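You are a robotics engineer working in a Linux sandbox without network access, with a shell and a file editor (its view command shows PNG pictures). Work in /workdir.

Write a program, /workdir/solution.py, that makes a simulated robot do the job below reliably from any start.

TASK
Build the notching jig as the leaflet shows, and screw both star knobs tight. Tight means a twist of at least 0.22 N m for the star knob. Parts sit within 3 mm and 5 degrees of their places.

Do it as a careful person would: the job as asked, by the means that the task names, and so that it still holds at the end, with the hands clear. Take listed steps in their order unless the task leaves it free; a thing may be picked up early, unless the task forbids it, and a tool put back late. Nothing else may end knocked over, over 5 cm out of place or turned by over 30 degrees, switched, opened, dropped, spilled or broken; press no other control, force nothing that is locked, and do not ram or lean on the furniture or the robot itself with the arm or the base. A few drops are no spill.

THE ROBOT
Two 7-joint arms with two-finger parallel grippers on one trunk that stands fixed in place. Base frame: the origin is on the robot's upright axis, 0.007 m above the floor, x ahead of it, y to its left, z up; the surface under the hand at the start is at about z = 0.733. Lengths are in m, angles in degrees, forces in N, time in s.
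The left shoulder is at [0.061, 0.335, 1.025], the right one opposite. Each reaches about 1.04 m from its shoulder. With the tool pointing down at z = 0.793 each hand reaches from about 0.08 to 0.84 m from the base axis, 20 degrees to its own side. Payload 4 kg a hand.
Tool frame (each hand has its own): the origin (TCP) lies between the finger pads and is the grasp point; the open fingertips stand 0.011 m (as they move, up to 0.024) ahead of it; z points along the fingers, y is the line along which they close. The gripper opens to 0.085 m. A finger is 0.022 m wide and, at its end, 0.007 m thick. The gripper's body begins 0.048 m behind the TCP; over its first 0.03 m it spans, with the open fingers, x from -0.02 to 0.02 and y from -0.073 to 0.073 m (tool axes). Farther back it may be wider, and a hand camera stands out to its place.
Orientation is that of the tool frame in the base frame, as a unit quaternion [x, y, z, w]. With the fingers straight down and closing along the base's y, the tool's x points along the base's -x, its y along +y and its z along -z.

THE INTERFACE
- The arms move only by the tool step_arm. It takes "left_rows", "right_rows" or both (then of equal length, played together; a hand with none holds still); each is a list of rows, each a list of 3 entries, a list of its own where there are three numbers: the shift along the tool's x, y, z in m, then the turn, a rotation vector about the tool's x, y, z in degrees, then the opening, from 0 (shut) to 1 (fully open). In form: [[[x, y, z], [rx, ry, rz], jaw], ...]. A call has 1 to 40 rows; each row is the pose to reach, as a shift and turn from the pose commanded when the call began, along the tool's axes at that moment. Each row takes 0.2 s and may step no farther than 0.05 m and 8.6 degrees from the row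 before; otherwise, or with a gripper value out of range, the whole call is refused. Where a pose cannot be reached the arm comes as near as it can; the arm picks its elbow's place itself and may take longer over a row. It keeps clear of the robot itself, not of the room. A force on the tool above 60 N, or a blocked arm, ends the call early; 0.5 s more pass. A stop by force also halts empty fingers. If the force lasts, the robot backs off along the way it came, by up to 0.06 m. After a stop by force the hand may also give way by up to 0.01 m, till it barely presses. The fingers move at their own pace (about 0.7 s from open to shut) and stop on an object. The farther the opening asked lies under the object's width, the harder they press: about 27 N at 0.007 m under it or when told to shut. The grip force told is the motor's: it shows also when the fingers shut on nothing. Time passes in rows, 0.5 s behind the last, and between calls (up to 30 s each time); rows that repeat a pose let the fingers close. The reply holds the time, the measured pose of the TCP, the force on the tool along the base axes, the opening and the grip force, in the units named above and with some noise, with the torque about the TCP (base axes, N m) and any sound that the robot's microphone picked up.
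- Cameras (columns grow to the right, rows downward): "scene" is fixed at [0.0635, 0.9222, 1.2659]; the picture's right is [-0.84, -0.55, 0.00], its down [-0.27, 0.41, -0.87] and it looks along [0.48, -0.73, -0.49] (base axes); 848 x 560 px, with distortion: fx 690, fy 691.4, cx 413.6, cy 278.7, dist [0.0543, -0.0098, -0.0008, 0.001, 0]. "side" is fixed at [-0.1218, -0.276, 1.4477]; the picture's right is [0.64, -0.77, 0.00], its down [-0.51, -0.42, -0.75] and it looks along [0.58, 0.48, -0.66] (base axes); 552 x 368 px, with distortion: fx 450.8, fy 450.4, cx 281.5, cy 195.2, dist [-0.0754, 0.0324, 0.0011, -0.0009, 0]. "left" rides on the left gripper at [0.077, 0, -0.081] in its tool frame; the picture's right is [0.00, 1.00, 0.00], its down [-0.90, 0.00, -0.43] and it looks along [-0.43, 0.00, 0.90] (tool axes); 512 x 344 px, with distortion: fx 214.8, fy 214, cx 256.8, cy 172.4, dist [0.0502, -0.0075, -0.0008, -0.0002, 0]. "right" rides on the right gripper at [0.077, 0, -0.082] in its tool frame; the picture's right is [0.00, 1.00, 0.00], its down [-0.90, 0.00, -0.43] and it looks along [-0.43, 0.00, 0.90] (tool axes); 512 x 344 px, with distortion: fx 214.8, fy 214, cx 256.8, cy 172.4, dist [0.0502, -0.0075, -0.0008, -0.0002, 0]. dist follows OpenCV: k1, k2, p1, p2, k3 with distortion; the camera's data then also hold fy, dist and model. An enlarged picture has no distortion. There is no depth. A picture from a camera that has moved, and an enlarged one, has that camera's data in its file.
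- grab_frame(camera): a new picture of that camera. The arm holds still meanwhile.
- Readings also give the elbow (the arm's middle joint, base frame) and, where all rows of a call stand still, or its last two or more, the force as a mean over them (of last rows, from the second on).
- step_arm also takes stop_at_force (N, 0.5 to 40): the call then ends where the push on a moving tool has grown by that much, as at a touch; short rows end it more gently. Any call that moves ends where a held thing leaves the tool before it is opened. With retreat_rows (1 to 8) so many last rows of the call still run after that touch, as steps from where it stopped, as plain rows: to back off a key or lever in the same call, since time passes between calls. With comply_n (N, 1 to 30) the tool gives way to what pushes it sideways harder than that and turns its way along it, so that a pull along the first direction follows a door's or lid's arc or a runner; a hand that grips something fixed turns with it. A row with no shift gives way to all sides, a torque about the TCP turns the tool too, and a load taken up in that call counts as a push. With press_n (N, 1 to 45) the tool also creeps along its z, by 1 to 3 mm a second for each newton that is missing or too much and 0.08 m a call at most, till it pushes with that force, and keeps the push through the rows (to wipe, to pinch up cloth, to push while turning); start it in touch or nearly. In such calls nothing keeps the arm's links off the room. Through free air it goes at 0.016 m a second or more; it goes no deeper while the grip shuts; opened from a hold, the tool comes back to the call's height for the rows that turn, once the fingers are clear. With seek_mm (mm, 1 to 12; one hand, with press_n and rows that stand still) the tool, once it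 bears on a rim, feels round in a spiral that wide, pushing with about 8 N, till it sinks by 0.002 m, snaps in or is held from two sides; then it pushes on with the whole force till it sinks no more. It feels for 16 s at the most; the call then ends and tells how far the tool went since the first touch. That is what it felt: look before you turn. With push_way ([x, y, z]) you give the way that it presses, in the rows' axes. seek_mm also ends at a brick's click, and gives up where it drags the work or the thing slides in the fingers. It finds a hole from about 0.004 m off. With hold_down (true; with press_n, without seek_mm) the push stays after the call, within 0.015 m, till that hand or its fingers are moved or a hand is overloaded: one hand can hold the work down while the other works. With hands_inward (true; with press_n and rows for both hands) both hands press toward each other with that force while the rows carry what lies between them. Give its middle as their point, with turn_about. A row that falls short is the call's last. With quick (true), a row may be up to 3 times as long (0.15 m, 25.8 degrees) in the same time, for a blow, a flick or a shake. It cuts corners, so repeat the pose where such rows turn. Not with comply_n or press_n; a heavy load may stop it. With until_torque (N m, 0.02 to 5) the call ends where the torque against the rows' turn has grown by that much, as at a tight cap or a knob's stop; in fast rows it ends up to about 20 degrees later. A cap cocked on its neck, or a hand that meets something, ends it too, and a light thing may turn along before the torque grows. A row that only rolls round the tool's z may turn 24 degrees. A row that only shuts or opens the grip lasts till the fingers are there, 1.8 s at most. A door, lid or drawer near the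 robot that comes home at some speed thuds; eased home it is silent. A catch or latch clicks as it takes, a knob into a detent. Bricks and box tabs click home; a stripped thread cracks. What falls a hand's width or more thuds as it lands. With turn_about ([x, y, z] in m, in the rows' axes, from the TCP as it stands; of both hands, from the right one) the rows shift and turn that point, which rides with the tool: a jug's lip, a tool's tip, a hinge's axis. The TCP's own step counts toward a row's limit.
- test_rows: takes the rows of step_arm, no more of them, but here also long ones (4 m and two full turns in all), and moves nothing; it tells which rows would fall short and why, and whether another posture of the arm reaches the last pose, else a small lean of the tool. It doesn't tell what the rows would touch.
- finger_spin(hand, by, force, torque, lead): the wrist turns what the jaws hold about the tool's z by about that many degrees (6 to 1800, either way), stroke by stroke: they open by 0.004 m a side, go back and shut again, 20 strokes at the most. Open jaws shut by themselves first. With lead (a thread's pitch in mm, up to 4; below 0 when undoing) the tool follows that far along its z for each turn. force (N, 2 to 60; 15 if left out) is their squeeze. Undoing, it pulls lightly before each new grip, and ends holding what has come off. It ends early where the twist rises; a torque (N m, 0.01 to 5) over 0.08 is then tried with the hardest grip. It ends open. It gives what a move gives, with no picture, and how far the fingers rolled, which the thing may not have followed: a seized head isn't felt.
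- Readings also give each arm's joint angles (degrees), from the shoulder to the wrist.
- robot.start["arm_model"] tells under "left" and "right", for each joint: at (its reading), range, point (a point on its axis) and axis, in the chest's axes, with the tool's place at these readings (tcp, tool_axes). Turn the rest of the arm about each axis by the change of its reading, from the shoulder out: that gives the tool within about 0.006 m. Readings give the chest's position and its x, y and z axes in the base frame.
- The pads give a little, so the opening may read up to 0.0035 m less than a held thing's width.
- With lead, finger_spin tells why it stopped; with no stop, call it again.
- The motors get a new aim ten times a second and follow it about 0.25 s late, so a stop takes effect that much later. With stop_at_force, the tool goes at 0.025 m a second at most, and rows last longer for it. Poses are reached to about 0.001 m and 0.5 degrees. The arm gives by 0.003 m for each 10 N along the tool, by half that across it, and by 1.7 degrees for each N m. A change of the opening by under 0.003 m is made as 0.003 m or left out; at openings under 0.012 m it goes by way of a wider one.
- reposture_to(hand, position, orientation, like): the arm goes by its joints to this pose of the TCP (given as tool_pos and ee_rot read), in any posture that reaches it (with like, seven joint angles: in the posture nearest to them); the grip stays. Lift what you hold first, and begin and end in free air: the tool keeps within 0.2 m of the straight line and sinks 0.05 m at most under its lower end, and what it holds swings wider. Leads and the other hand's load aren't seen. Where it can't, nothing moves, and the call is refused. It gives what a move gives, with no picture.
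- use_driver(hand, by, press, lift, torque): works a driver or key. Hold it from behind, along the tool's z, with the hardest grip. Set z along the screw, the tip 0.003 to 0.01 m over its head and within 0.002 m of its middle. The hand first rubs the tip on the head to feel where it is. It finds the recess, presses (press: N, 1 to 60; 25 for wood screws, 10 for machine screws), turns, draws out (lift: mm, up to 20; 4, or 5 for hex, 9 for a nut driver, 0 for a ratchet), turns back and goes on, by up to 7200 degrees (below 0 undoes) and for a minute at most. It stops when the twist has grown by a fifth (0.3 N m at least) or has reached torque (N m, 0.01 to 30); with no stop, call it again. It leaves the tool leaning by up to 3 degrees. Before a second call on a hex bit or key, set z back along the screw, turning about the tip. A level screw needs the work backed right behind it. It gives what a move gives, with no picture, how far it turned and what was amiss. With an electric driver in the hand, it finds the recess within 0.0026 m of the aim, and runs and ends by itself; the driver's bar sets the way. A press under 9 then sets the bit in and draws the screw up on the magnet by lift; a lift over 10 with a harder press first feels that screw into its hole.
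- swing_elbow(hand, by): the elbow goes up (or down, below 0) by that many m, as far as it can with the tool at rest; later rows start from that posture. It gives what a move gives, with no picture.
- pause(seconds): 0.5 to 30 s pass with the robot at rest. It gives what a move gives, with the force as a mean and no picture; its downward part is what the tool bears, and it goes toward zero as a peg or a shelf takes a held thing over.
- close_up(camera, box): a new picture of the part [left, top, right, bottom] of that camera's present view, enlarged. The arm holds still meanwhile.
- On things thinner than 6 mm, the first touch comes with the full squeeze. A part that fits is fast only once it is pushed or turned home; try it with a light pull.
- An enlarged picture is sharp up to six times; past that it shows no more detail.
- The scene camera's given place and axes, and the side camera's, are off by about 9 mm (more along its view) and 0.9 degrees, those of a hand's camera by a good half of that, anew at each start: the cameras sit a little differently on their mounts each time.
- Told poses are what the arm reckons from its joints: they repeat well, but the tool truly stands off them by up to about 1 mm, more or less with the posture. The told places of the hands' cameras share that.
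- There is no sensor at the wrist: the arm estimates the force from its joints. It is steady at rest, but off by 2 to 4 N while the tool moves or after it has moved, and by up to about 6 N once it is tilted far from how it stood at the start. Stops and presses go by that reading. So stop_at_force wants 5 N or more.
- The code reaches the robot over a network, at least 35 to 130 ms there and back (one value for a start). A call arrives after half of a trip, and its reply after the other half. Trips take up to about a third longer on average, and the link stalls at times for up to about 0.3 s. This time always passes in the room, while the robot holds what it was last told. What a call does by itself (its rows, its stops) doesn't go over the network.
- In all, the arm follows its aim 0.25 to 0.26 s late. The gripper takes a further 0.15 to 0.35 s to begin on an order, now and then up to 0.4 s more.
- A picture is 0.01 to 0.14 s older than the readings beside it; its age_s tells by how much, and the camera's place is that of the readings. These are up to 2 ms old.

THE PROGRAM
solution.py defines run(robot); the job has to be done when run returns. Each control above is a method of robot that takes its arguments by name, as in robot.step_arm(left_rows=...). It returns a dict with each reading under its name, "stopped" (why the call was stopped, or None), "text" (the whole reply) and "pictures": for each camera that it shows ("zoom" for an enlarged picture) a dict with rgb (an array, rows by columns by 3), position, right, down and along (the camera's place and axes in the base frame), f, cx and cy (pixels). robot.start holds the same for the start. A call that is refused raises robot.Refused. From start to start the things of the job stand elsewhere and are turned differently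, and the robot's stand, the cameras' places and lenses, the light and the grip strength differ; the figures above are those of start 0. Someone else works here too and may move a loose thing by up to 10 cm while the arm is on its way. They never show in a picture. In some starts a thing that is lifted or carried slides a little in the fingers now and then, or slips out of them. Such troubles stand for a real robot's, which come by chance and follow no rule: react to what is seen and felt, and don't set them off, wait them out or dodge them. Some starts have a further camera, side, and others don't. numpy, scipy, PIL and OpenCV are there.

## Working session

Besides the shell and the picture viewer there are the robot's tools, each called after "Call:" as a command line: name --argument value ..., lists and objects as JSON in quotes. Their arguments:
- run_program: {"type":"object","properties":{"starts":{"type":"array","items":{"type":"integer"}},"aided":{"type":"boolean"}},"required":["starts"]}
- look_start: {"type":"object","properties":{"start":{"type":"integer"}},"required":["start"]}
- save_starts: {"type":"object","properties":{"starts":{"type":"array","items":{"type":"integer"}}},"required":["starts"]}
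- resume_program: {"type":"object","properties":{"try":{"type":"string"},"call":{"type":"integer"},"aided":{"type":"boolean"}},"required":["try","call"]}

Start 0 reads:
time: 0.0
left_tool_pos: [0.572, 0.5024, 0.9979]
left_ee_rot: [0.0, 1.0, 0.0, 0.0]
left_force: [0.0, 0.0, 0.0]
left_torque: [0.0, 0.0, 0.0]
left_gripper_width: 0.0853
left_grip_force: 0.1
left_joint angles: [7.1, 39.6, 51.2, 70.1, -30.1, 83.5, -139.5]
left_elbow: [0.331, 0.3041, 1.3461]
right_tool_pos: [0.3748, -0.0342, 1.0688]
right_ee_rot: [0.0, 1.0, 0.0, 0.0]
right_force: [0.0, 0.0, 0.0]
right_torque: [0.0, 0.0, 0.0]
right_gripper_width: 0.0853
right_grip_force: 0.1
right_joint angles: [39.3, 17.0, -5.2, 82.2, 1.5, 81.0, 135.5]
right_elbow: [0.158, -0.2573, 1.427]
chest position: [0.0001, 0.0001, 1.0247]
chest axes: [[1.0, 0.0005, 0.0], [-0.0005, 1.0, 0.0], [0.0, 0.0, 1.0]]
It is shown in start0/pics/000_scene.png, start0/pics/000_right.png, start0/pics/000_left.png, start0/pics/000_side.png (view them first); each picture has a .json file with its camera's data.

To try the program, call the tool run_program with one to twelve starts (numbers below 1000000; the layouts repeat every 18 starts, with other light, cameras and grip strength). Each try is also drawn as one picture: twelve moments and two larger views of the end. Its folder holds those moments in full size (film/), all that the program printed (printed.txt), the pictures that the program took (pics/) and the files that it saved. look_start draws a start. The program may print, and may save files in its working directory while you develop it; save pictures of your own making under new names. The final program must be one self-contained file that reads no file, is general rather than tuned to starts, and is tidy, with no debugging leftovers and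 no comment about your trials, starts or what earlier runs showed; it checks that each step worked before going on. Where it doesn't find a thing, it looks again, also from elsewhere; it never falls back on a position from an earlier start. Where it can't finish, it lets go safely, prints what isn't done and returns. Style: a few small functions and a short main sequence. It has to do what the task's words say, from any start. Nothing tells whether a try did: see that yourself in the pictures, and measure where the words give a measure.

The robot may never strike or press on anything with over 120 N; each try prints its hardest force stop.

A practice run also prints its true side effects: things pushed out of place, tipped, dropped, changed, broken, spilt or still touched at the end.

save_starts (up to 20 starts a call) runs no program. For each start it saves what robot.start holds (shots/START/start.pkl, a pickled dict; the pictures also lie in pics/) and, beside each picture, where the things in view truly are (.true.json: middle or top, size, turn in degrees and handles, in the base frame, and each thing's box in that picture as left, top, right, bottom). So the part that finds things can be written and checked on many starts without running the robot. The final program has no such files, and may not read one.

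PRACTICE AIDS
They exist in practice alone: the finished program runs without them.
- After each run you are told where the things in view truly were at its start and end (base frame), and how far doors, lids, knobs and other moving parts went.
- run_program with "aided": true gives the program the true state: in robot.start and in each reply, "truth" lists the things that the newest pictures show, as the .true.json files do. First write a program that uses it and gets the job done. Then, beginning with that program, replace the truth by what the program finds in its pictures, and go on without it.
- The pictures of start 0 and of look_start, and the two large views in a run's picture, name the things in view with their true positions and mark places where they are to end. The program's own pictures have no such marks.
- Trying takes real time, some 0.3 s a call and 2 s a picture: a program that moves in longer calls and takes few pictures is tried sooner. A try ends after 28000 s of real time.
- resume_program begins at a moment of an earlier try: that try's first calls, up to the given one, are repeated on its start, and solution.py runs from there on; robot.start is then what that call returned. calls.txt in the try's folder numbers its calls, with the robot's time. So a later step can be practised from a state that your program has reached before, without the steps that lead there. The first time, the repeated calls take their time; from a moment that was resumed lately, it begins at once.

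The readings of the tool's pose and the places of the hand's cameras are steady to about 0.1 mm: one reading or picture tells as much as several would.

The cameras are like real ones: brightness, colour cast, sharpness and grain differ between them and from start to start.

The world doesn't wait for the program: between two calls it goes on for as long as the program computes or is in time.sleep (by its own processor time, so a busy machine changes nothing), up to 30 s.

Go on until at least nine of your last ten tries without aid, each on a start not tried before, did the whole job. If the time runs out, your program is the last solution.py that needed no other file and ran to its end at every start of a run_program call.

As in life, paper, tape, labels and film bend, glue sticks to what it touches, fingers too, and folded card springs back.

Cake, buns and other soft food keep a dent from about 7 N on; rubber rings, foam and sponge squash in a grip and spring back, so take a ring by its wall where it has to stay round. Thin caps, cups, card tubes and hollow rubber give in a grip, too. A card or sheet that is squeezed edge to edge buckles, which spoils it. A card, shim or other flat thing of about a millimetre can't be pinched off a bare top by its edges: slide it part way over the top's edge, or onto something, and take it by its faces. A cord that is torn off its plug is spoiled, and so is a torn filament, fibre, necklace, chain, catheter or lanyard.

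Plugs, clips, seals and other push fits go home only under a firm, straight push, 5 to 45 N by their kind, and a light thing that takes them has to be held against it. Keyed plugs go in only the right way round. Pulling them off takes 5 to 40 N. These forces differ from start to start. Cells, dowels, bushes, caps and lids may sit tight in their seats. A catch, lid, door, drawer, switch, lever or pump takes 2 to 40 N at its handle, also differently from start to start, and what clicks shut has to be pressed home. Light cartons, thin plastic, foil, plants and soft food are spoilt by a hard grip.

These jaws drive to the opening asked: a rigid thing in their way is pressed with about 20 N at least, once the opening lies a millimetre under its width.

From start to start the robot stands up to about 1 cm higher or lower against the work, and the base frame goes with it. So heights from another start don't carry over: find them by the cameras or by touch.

```bash
cd /workdir && ls -laR . | head -50 && cat start0/pics/*.json && nproc && python3 -c "import cv2,scipy,numpy;print(cv2.__version__,scipy.__version__,numpy.__version__)"
```

```text
.:
total 16
drwxr-xr-x  4 agent agent 4096 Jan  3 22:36 .
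drwxr-xr-x 22 root  root  4096 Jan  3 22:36 ..
drwxr-xr-x  2 agent agent 4096 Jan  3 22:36 pics
drwxr-xr-x  3 agent agent 4096 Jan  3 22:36 start0

./pics:
total 8
drwxr-xr-x 2 agent agent 4096 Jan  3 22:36 .
drwxr-xr-x 4 agent agent 4096 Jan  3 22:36 ..

./start0:
total 12
drwxr-xr-x 3 agent agent 4096 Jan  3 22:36 .
drwxr-xr-x 4 agent agent 4096 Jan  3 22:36 ..
drwxr-xr-x 2 agent agent 4096 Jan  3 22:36 pics

./start0/pics:
total 1420
drwxr-xr-x 2 agent agent   4096 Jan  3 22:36 .
drwxr-xr-x 3 agent agent   4096 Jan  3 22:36 ..
-rw-r--r-- 1 agent agent    273 Jan  1  1970 000_left.json
-rw-r--r-- 1 agent agent 261072 Jan  1  1970 000_left.png
-rw-r--r-- 1 agent agent    274 Jan  1  1970 000_right.json
-rw-r--r-- 1 agent agent 240220 Jan  1  1970 000_right.png
-rw-r--r-- 1 agent agent    277 Jan  1  1970 000_scene.json
-rw-r--r-- 1 agent agent 600735 Jan  1  1970 000_scene.png
-rw-r--r-- 1 agent agent    278 Jan  1  1970 000_side.json
-rw-r--r-- 1 agent agent 322940 Jan  1  1970 000_side.png
{"position": [0.4947, 0.5016, 1.0787], "right": [0.0007, 1.0, 0.0002], "down": [0.9034, -0.0007, 0.4287], "along": [0.4287, -0.0, -0.9034], "f": 214.8, "cx": 256.8, "cy": 172.4, "fy": 214.0, "dist": [0.0502, -0.0075, -0.0008, -0.0002, 0], "model": "radial", "age_s": 0.055}{"position": [0.2989, -0.0343, 1.1515], "right": [0.0005, 1.0, 0.0002], "down": [0.9037, -0.0005, 0.4281], "along": [0.4281, -0.0, -0.9037], "f": 214.8, "cx": 256.8, "cy": 172.4, "fy": 214.0, "dist": [0.0502, -0.0075, -0.0008, -0.0002, 0], "model": "radial", "age_s": 0.031}{"position": [0.0635, 0.9222, 1.2659], "right": [-0.8369, -0.5474, 0.0], "down": [-0.2687, 0.4108, -0.8712], "along": [0.4769, -0.7291, -0.4909], "f": 690.0, "cx": 413.6, "cy": 278.7, "fy": 691.4, "dist": [0.0543, -0.0098, -0.0008, 0.001, 0], "model":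 "radial", "age_s": 0.093}{"position": [-0.1218, -0.276, 1.4477], "right": [0.6353, -0.7723, 0.0], "down": [-0.5077, -0.4177, -0.7535], "along": [0.5819, 0.4787, -0.6575], "f": 450.8, "cx": 281.5, "cy": 195.2, "fy": 450.4, "dist": [-0.0754, 0.0324, 0.0011, -0.0009, 0], "model": "radial", "age_s": 0.087}2
4.12.0 1.16.1 2.3.5
```

View /workdir/start0/pics/000_scene.png

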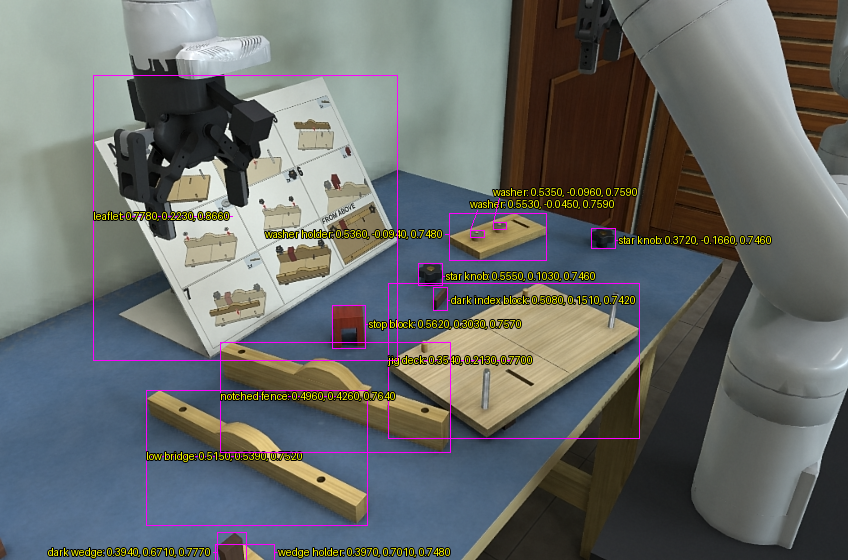

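View /workdir/start0/pics/000_right.png

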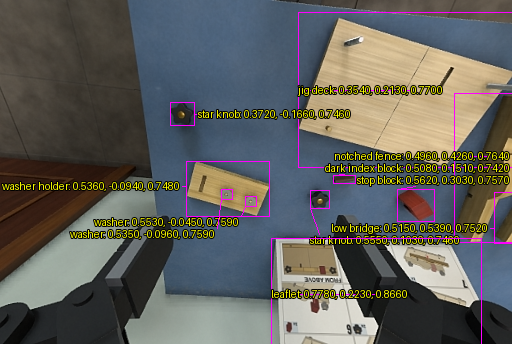

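View /workdir/start0/pics/000_left.png

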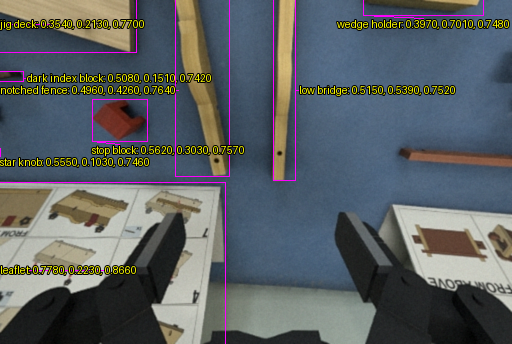

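View /workdir/start0/pics/000_side.png

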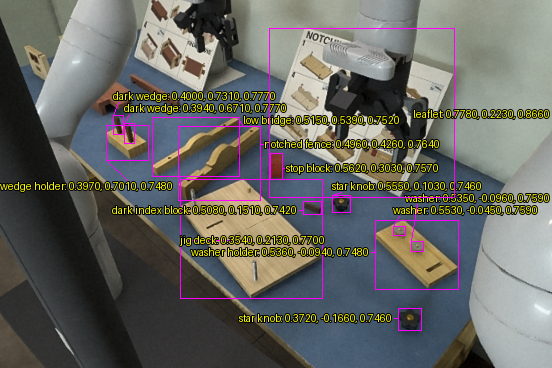

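Call:
save_starts --starts '[0,1,2,3,4,5,6,7,8,9,10,11,12,13,14,15,16,17]'

```text
shots/0: start.pkl, pics/000_scene.true.json, pics/000_right.true.json, pics/000_left.true.json, pics/000_side.true.json
shots/1: start.pkl, pics/000_scene.true.json, pics/000_right.true.json, pics/000_left.true.json, pics/000_side.true.json
shots/2: start.pkl, pics/000_scene.true.json, pics/000_right.true.json, pics/000_left.true.json, pics/000_side.true.json
shots/3: start.pkl, pics/000_scene.true.json, pics/000_right.true.json, pics/000_left.true.json, pics/000_side.true.json
shots/4: start.pkl, pics/000_scene.true.json, pics/000_right.true.json, pics/000_left.true.json, pics/000_side.true.json
shots/5: start.pkl, pics/000_scene.true.json, pics/000_right.true.json, pics/000_left.true.json, pics/000_side.true.json
shots/6: start.pkl, pics/000_scene.true.json, pics/000_right.true.json, pics/000_left.true.json, pics/000_side.true.json
shots/7: start.pkl, pics/000_scene.true.json, pics/000_right.true.json, pics/000_left.true.json, pics/000_side.true.json
shots/8: start.pkl, pics/000_scene.true.json, pics/000_right.true.json, pics/000_left.true.json, pics/000_side.true.json
shots/9: start.pkl, pics/000_scene.true.json, pics/000_right.true.json, pics/000_left.true.json, pics/000_side.true.json
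shots/10: start.pkl, pics/000_scene.true.json, pics/000_right.true.json, pics/000_left.true.json, pics/000_side.true.json
shots/11: start.pkl, pics/000_scene.true.json, pics/000_right.true.json, pics/000_left.true.json, pics/000_side.true.json
shots/12: start.pkl, pics/000_scene.true.json, pics/000_right.true.json, pics/000_left.true.json, pics/000_side.true.json
shots/13: start.pkl, pics/000_scene.true.json, pics/000_right.true.json, pics/000_left.true.json, pics/000_side.true.json
shots/14: start.pkl, pics/000_scene.true.json, pics/000_right.true.json, pics/000_left.true.json, pics/000_side.true.json
shots/15: start.pkl, pics/000_scene.true.json, pics/000_right.true.json, pics/000_left.true.json, pics/000_side.true.json
shots/16: start.pkl, pics/000_scene.true.json, pics/000_right.true.json, pics/000_left.true.json, pics/000_side.true.json
shots/17: start.pkl, pics/000_scene.true.json, pics/000_right.true.json, pics/000_left.true.json, pics/000_side.true.json
```

Call:
look_start --start 1

```text
time: 0.0
left_tool_pos: [0.4335, 0.1535, 1.0503]
left_ee_rot: [0.0, 1.0, 0.0, 0.0]
left_force: [0.0, 0.0, 0.0]
left_torque: [0.0, 0.0, 0.0]
left_gripper_width: 0.0851
left_grip_force: 0.0
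left_joint angles: [-1.1, 18.3, -36.0, 87.5, 10.9, 77.7, 144.1]
left_elbow: [0.188, 0.3387, 1.425]
right_tool_pos: [0.4614, -0.2866, 1.0802]
right_ee_rot: [0.001, 1.0, 0.0, -0.001]
right_force: [0.0, 0.0, 0.0]
right_torque: [0.0, 0.0, 0.0]
right_gripper_width: 0.0851
right_grip_force: 0.1
right_joint angles: [-40.7, 29.4, -76.2, 84.0, 28.4, 88.7, 145.5]
right_elbow: [0.206, -0.4689, 1.394]
chest position: [-0.0, 0.0001, 1.0247]
chest axes: [[1.0, -0.0002, 0.0], [0.0002, 1.0, 0.0], [0.0, 0.0, 1.0]]
pictures: runs/002_start1/pics/000_scene.png, runs/002_start1/pics/000_right.png, runs/002_start1/pics/000_left.png, runs/002_start1/pics/000_side.png
```

```bash
cd /workdir && cat shots/0/pics/000_scene.true.json; echo; echo; cat shots/0/pics/000_side.true.json; echo; python3 -c "
import pickle
d=pickle.load(open('shots/0/start.pkl','rb'))
for k,v in d.items():
    if k=='pictures':
        for c,p in v.items(): print(c,{a:(b if a!='rgb' else b.shape) for a,b in p.items()})
    else: print(k,v)
"; ls shots/0/pics
```

```text
{"time_s": 0.0, "things": [{"name": "jig deck", "centre": [0.354, 0.213, 0.77], "size": [0.3, 0.17, 0.073], "yaw": 75.0, "tilt": 0, "foot_top_z": [0.733, 0.806], "box": [388, 283, 639, 438]}, {"name": "low bridge", "centre": [0.515, 0.539, 0.752], "size": [0.3, 0.018, 0.038], "yaw": -180.0, "tilt": 0, "foot_top_z": [0.733, 0.771], "box": [146, 390, 367, 525]}, {"name": "dark index block", "centre": [0.508, 0.151, 0.742], "size": [0.006, 0.04, 0.018], "yaw": -172.0, "tilt": 0, "foot_top_z": [0.733, 0.751], "box": [433, 287, 447, 310]}, {"name": "notched fence", "centre": [0.496, 0.426, 0.764], "size": [0.3, 0.02, 0.062], "yaw": 6.0, "tilt": 0, "foot_top_z": [0.733, 0.795], "box": [220, 342, 450, 452]}, {"name": "stop block", "centre": [0.562, 0.303, 0.757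], "size": [0.041, 0.03, 0.048], "yaw": -140.0, "tilt": 0, "foot_top_z": [0.733, 0.781], "box": [332, 305, 365, 348]}, {"name": "washer", "centre": [0.553, -0.045, 0.759], "size": [0.024, 0.024, 0.003], "yaw": -109.0, "tilt": 0, "foot_top_z": [0.757, 0.76], "box": [470, 230, 484, 237]}, {"name": "washer", "centre": [0.535, -0.096, 0.759], "size": [0.024, 0.024, 0.003], "yaw": -109.0, "tilt": 0, "foot_top_z": [0.757, 0.76], "box": [493, 222, 506, 229]}, {"name": "star knob", "centre": [0.372, -0.166, 0.746], "size": [0.037, 0.038, 0.025], "yaw": -116.0, "tilt": 0, "foot_top_z": [0.733, 0.758], "box": [591, 228, 615, 248]}, {"name": "star knob", "centre": [0.555, 0.103, 0.746], "size": [0.037, 0.038, 0.025], "yaw": -34.0, "tilt": 0, "foot_top_z": [0.733, 0.758], "box": [418, 263, 442, 285]}, {"name": "dark wedge", "centre": [0.394, 0.671, 0.777], "size": [0.018, 0.01, 0.072], "yaw": -96.0, "tilt": 0, "foot_top_z": [0.741, 0.813], "box": [217, 532, 246, 568]}, {"name": "dark wedge", "centre": [0.4, 0.731, 0.777], "size": [0.018, 0.01, 0.072], "yaw": -96.0, "tilt": 0, "foot_top_z": [0.741, 0.813]}, {"name": "wedge holder", "centre": [0.397, 0.701, 0.748], "size": [0.12, 0.056, 0.03], "yaw": -96.0, "tilt": 0, "foot_top_z": [0.733, 0.763], "box": [215, 544, 274, 568]}, {"name": "washer holder", "centre": [0.536, -0.094, 0.748], "size": [0.16, 0.08, 0.029], "yaw": -109.0, "tilt": 0, "foot_top_z": [0.733, 0.762], "box": [449, 213, 546, 260]}, {"name": "leaflet", "centre": [0.778, 0.223, 0.866], "size": [0.42, 0.193, 0.265], "yaw": -92.0, "tilt": 0, "foot_top_z": [0.733, 0.999], "box": [93, 75, 397, 360]}]}

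{"time_s": 0.0, "things": [{"name": "jig deck", "centre": [0.354, 0.213, 0.77], "size": [0.3, 0.17, 0.073], "yaw": 75.0, "tilt": 0, "foot_top_z": [0.733, 0.806], "box": [180, 179, 322, 298]}, {"name": "low bridge", "centre": [0.515, 0.539, 0.752], "size": [0.3, 0.018, 0.038], "yaw": -180.0, "tilt": 0, "foot_top_z": [0.733, 0.771], "box": [152, 117, 239, 176]}, {"name": "dark index block", "centre": [0.508, 0.151, 0.742], "size": [0.006, 0.04, 0.018], "yaw": -172.0, "tilt": 0, "foot_top_z": [0.733, 0.751], "box": [303, 201, 321, 214]}, {"name": "notched fence", "centre": [0.496, 0.426, 0.764], "size": [0.3, 0.02, 0.062], "yaw": 6.0, "tilt": 0, "foot_top_z": [0.733, 0.795], "box": [178, 126, 260, 200]}, {"name": "stop block", "centre": [0.562, 0.303, 0.757], "size": [0.041, 0.03, 0.048], "yaw": -140.0, "tilt": 0, "foot_top_z": [0.733, 0.781], "box": [270, 153, 282, 179]}, {"name": "washer", "centre": [0.553, -0.045, 0.759], "size": [0.024, 0.024, 0.003], "yaw": -109.0, "tilt": 0, "foot_top_z": [0.757, 0.76], "box": [393, 226, 405, 235]}, {"name": "washer", "centre": [0.535, -0.096, 0.759], "size": [0.024, 0.024, 0.003], "yaw": -109.0, "tilt": 0, "foot_top_z": [0.757, 0.76], "box": [411, 241, 423, 251]}, {"name": "star knob", "centre": [0.372, -0.166, 0.746], "size": [0.037, 0.038, 0.025], "yaw": -116.0, "tilt": 0, "foot_top_z": [0.733, 0.758], "box": [398, 308, 421, 330]}, {"name": "star knob", "centre": [0.555, 0.103, 0.746], "size": [0.037, 0.038, 0.025], "yaw": -34.0, "tilt": 0, "foot_top_z": [0.733, 0.758], "box": [332, 195, 350, 212]}, {"name": "dark wedge", "centre": [0.394, 0.671, 0.777], "size": [0.018, 0.01, 0.072], "yaw": -96.0, "tilt": 0, "foot_top_z": [0.741, 0.813], "box": [124, 123, 134, 143]}, {"name": "dark wedge", "centre": [0.4, 0.731, 0.777], "size": [0.018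, 0.01, 0.072], "yaw": -96.0, "tilt": 0, "foot_top_z": [0.741, 0.813], "box": [113, 115, 123, 134]}, {"name": "wedge holder", "centre": [0.397, 0.701, 0.748], "size": [0.12, 0.056, 0.03], "yaw": -96.0, "tilt": 0, "foot_top_z": [0.733, 0.763], "box": [106, 125, 148, 160]}, {"name": "washer holder", "centre": [0.536, -0.094, 0.748], "size": [0.16, 0.08, 0.029], "yaw": -109.0, "tilt": 0, "foot_top_z": [0.733, 0.762], "box": [375, 220, 458, 289]}, {"name": "leaflet", "centre": [0.778, 0.223, 0.866], "size": [0.42, 0.193, 0.265], "yaw": -92.0, "tilt": 0, "foot_top_z": [0.733, 0.999], "box": [269, 28, 454, 197]}]}
stopped None
text time: 0.0
left_tool_pos: [0.572, 0.5024, 0.9979]
left_ee_rot: [0.0, 1.0, 0.0, 0.0]
left_force: [0.0, 0.0, 0.0]
left_torque: [0.0, 0.0, 0.0]
left_gripper_width: 0.0853
left_grip_force: 0.1
left_joint angles: [7.1, 39.6, 51.2, 70.1, -30.1, 83.5, -139.5]
left_elbow: [0.331, 0.3041, 1.3461]
right_tool_pos: [0.3748, -0.0342, 1.0688]
right_ee_rot: [0.0, 1.0, 0.0, 0.0]
right_force: [0.0, 0.0, 0.0]
right_torque: [0.0, 0.0, 0.0]
right_gripper_width: 0.0853
right_grip_force: 0.1
right_joint angles: [39.3, 17.0, -5.2, 82.2, 1.5, 81.0, 135.5]
right_elbow: [0.158, -0.2573, 1.427]
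chest position: [0.0001, 0.0001, 1.0247]
chest axes: [[1.0, 0.0005, 0.0], [-0.0005, 1.0, 0.0], [0.0, 0.0, 1.0]]
time 0.0
left_tool_pos [0.572, 0.5024, 0.9979]
left_ee_rot [0.0, 1.0, 0.0, 0.0]
left_force [0.0, 0.0, 0.0]
left_torque [0.0, 0.0, 0.0]
left_gripper_width 0.0853
left_grip_force 0.1
left_joint angles [7.1, 39.6, 51.2, 70.1, -30.1, 83.5, -139.5]
left_elbow [0.331, 0.3041, 1.3461]
right_tool_pos [0.3748, -0.0342, 1.0688]
right_ee_rot [0.0, 1.0, 0.0, 0.0]
right_force [0.0, 0.0, 0.0]
right_torque [0.0, 0.0, 0.0]
right_gripper_width 0.0853
right_grip_force 0.1
right_joint angles [39.3, 17.0, -5.2, 82.2, 1.5, 81.0, 135.5]
right_elbow [0.158, -0.2573, 1.427]
chest position [0.0001, 0.0001, 1.0247]
chest axes [[1.0, 0.0005, 0.0], [-0.0005, 1.0, 0.0], [0.0, 0.0, 1.0]]
scene {'position': array([0.0635, 0.9222, 1.2659]), 'right': array([-0.8369, -0.5474,  0.    ]), 'down': array([-0.2687,  0.4108, -0.8712]), 'along': array([ 0.4769, -0.7291, -0.4909]), 'f': 690.0, 'cx': 413.6, 'cy': 278.7, 'fy': 691.4, 'dist': array([ 0.0543, -0.0098, -0.0008,  0.001 ,  0.    ]), 'model': 'radial', 'age_s': 0.093, 'rgb': (560, 848, 3)}
right {'position': array([ 0.2989, -0.0343,  1.1515]), 'right': array([5.e-04, 1.e+00, 2.e-04]), 'down': array([ 9.037e-01, -5.000e-04,  4.281e-01]), 'along': array([ 0.4281, -0.    , -0.9037]), 'f': 214.8, 'cx': 256.8, 'cy': 172.4, 'fy': 214.0, 'dist': array([ 0.0502, -0.0075, -0.0008, -0.0002,  0.    ]), 'model': 'radial', 'age_s': 0.031, 'rgb': (344, 512, 3)}
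left {'position': array([0.4947, 0.5016, 1.0787]), 'right': array([7.e-04, 1.e+00, 2.e-04]), 'down': array([ 9.034e-01, -7.000e-04,  4.287e-01]), 'along': array([ 0.4287, -0.    , -0.9034]), 'f': 214.8, 'cx': 256.8, 'cy': 172.4, 'fy': 214.0, 'dist': array([ 0.0502, -0.0075, -0.0008, -0.0002,  0.    ]), 'model': 'radial', 'age_s': 0.055, 'rgb': (344, 512, 3)}
side {'position': array([-0.1218, -0.276 ,  1.4477]), 'right': array([ 0.6353, -0.7723,  0.    ]), 'down': array([-0.5077, -0.4177, -0.7535]), 'along': array([ 0.5819,  0.4787, -0.6575]), 'f': 450.8, 'cx': 281.5, 'cy': 195.2, 'fy': 450.4, 'dist': array([-0.0754,  0.0324,  0.0011, -0.0009,  0.    ]), 'model': 'radial', 'age_s': 0.087, 'rgb': (368, 552, 3)}
arm_model {'left': {'at': [7.06, 39.61, 51.24, 70.05, -30.05, 83.54, -139.51], 'range': [[-175.0, 175.0], [-126.0, 126.0], [-175.0, 175.0], [2.0, 145.0], [-175.0, 175.0], [-117.0, 117.0], [-175.0, 175.0]], 'point': [[0.06, 0.33, -0.1284], [0.0607, 0.3353, 0.0], [0.1946, 0.3252, 0.1621], [0.331, 0.3043, 0.321], [0.4919, 0.4343, 0.2944], [0.572, 0.5025, 0.2825], [0.5722, 0.5023, 0.115]], 'axis': [[0.0, 0.0, -1.0], [0.1229, 0.9924, 0.0], [0.6328, -0.0784, 0.7704], [-0.5192, 0.6951, 0.4972], [0.7559, 0.645, -0.1124], [-0.6492, 0.7606, -0.0005], [0.0004, -0.0003, -1.0]], 'slides': [False, False, False, False, False, False, False], 'tcp': [0.5723, 0.5022, -0.027], 'tool_axes': [[-1.0, 0.0002, -0.0004], [0.0002, 1.0, -0.0003], [0.0004, -0.0003, -1.0]]}, 'right': {'at': [39.29, 16.98, -5.18, 82.16, 1.55, 80.96, 135.51], 'range': [[-175.0, 175.0], [-126.0, 126.0], [-175.0, 175.0], [2.0, 145.0], [-175.0, 175.0], [-117.0, 117.0], [-175.0, 175.0]], 'point': [[0.06, -0.33, -0.1284], [0.0634, -0.3342, 0.0], [0.115, -0.3002, 0.2012], [0.1581, -0.2567, 0.4026], [0.3005, -0.1079, 0.3699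], [0.375, -0.0345, 0.3532], [0.3748, -0.0344, 0.1858]], 'axis': [[0.0, 0.0, 1.0], [-0.6333, 0.7739, 0.0], [-0.226, -0.1849, -0.9564], [-0.6976, 0.716, 0.0264], [-0.7044, -0.6921, 0.1576], [-0.7009, 0.7133, -0.0003], [0.0001, 0.0005, 1.0]], 'slides': [False, False, False, False, False, False, False], 'tcp': [0.3748, -0.0345, 0.0437], 'tool_axes': [[-1.0, -0.0001, 0.0001], [-0.0001, 1.0, -0.0005], [-0.0001, -0.0005, -1.0]]}}
000_left.json
000_left.png
000_left.true.json
000_right.json
000_right.png
000_right.true.json
000_scene.json
000_scene.png
000_scene.true.json
000_side.json
000_side.png
000_side.true.json
```

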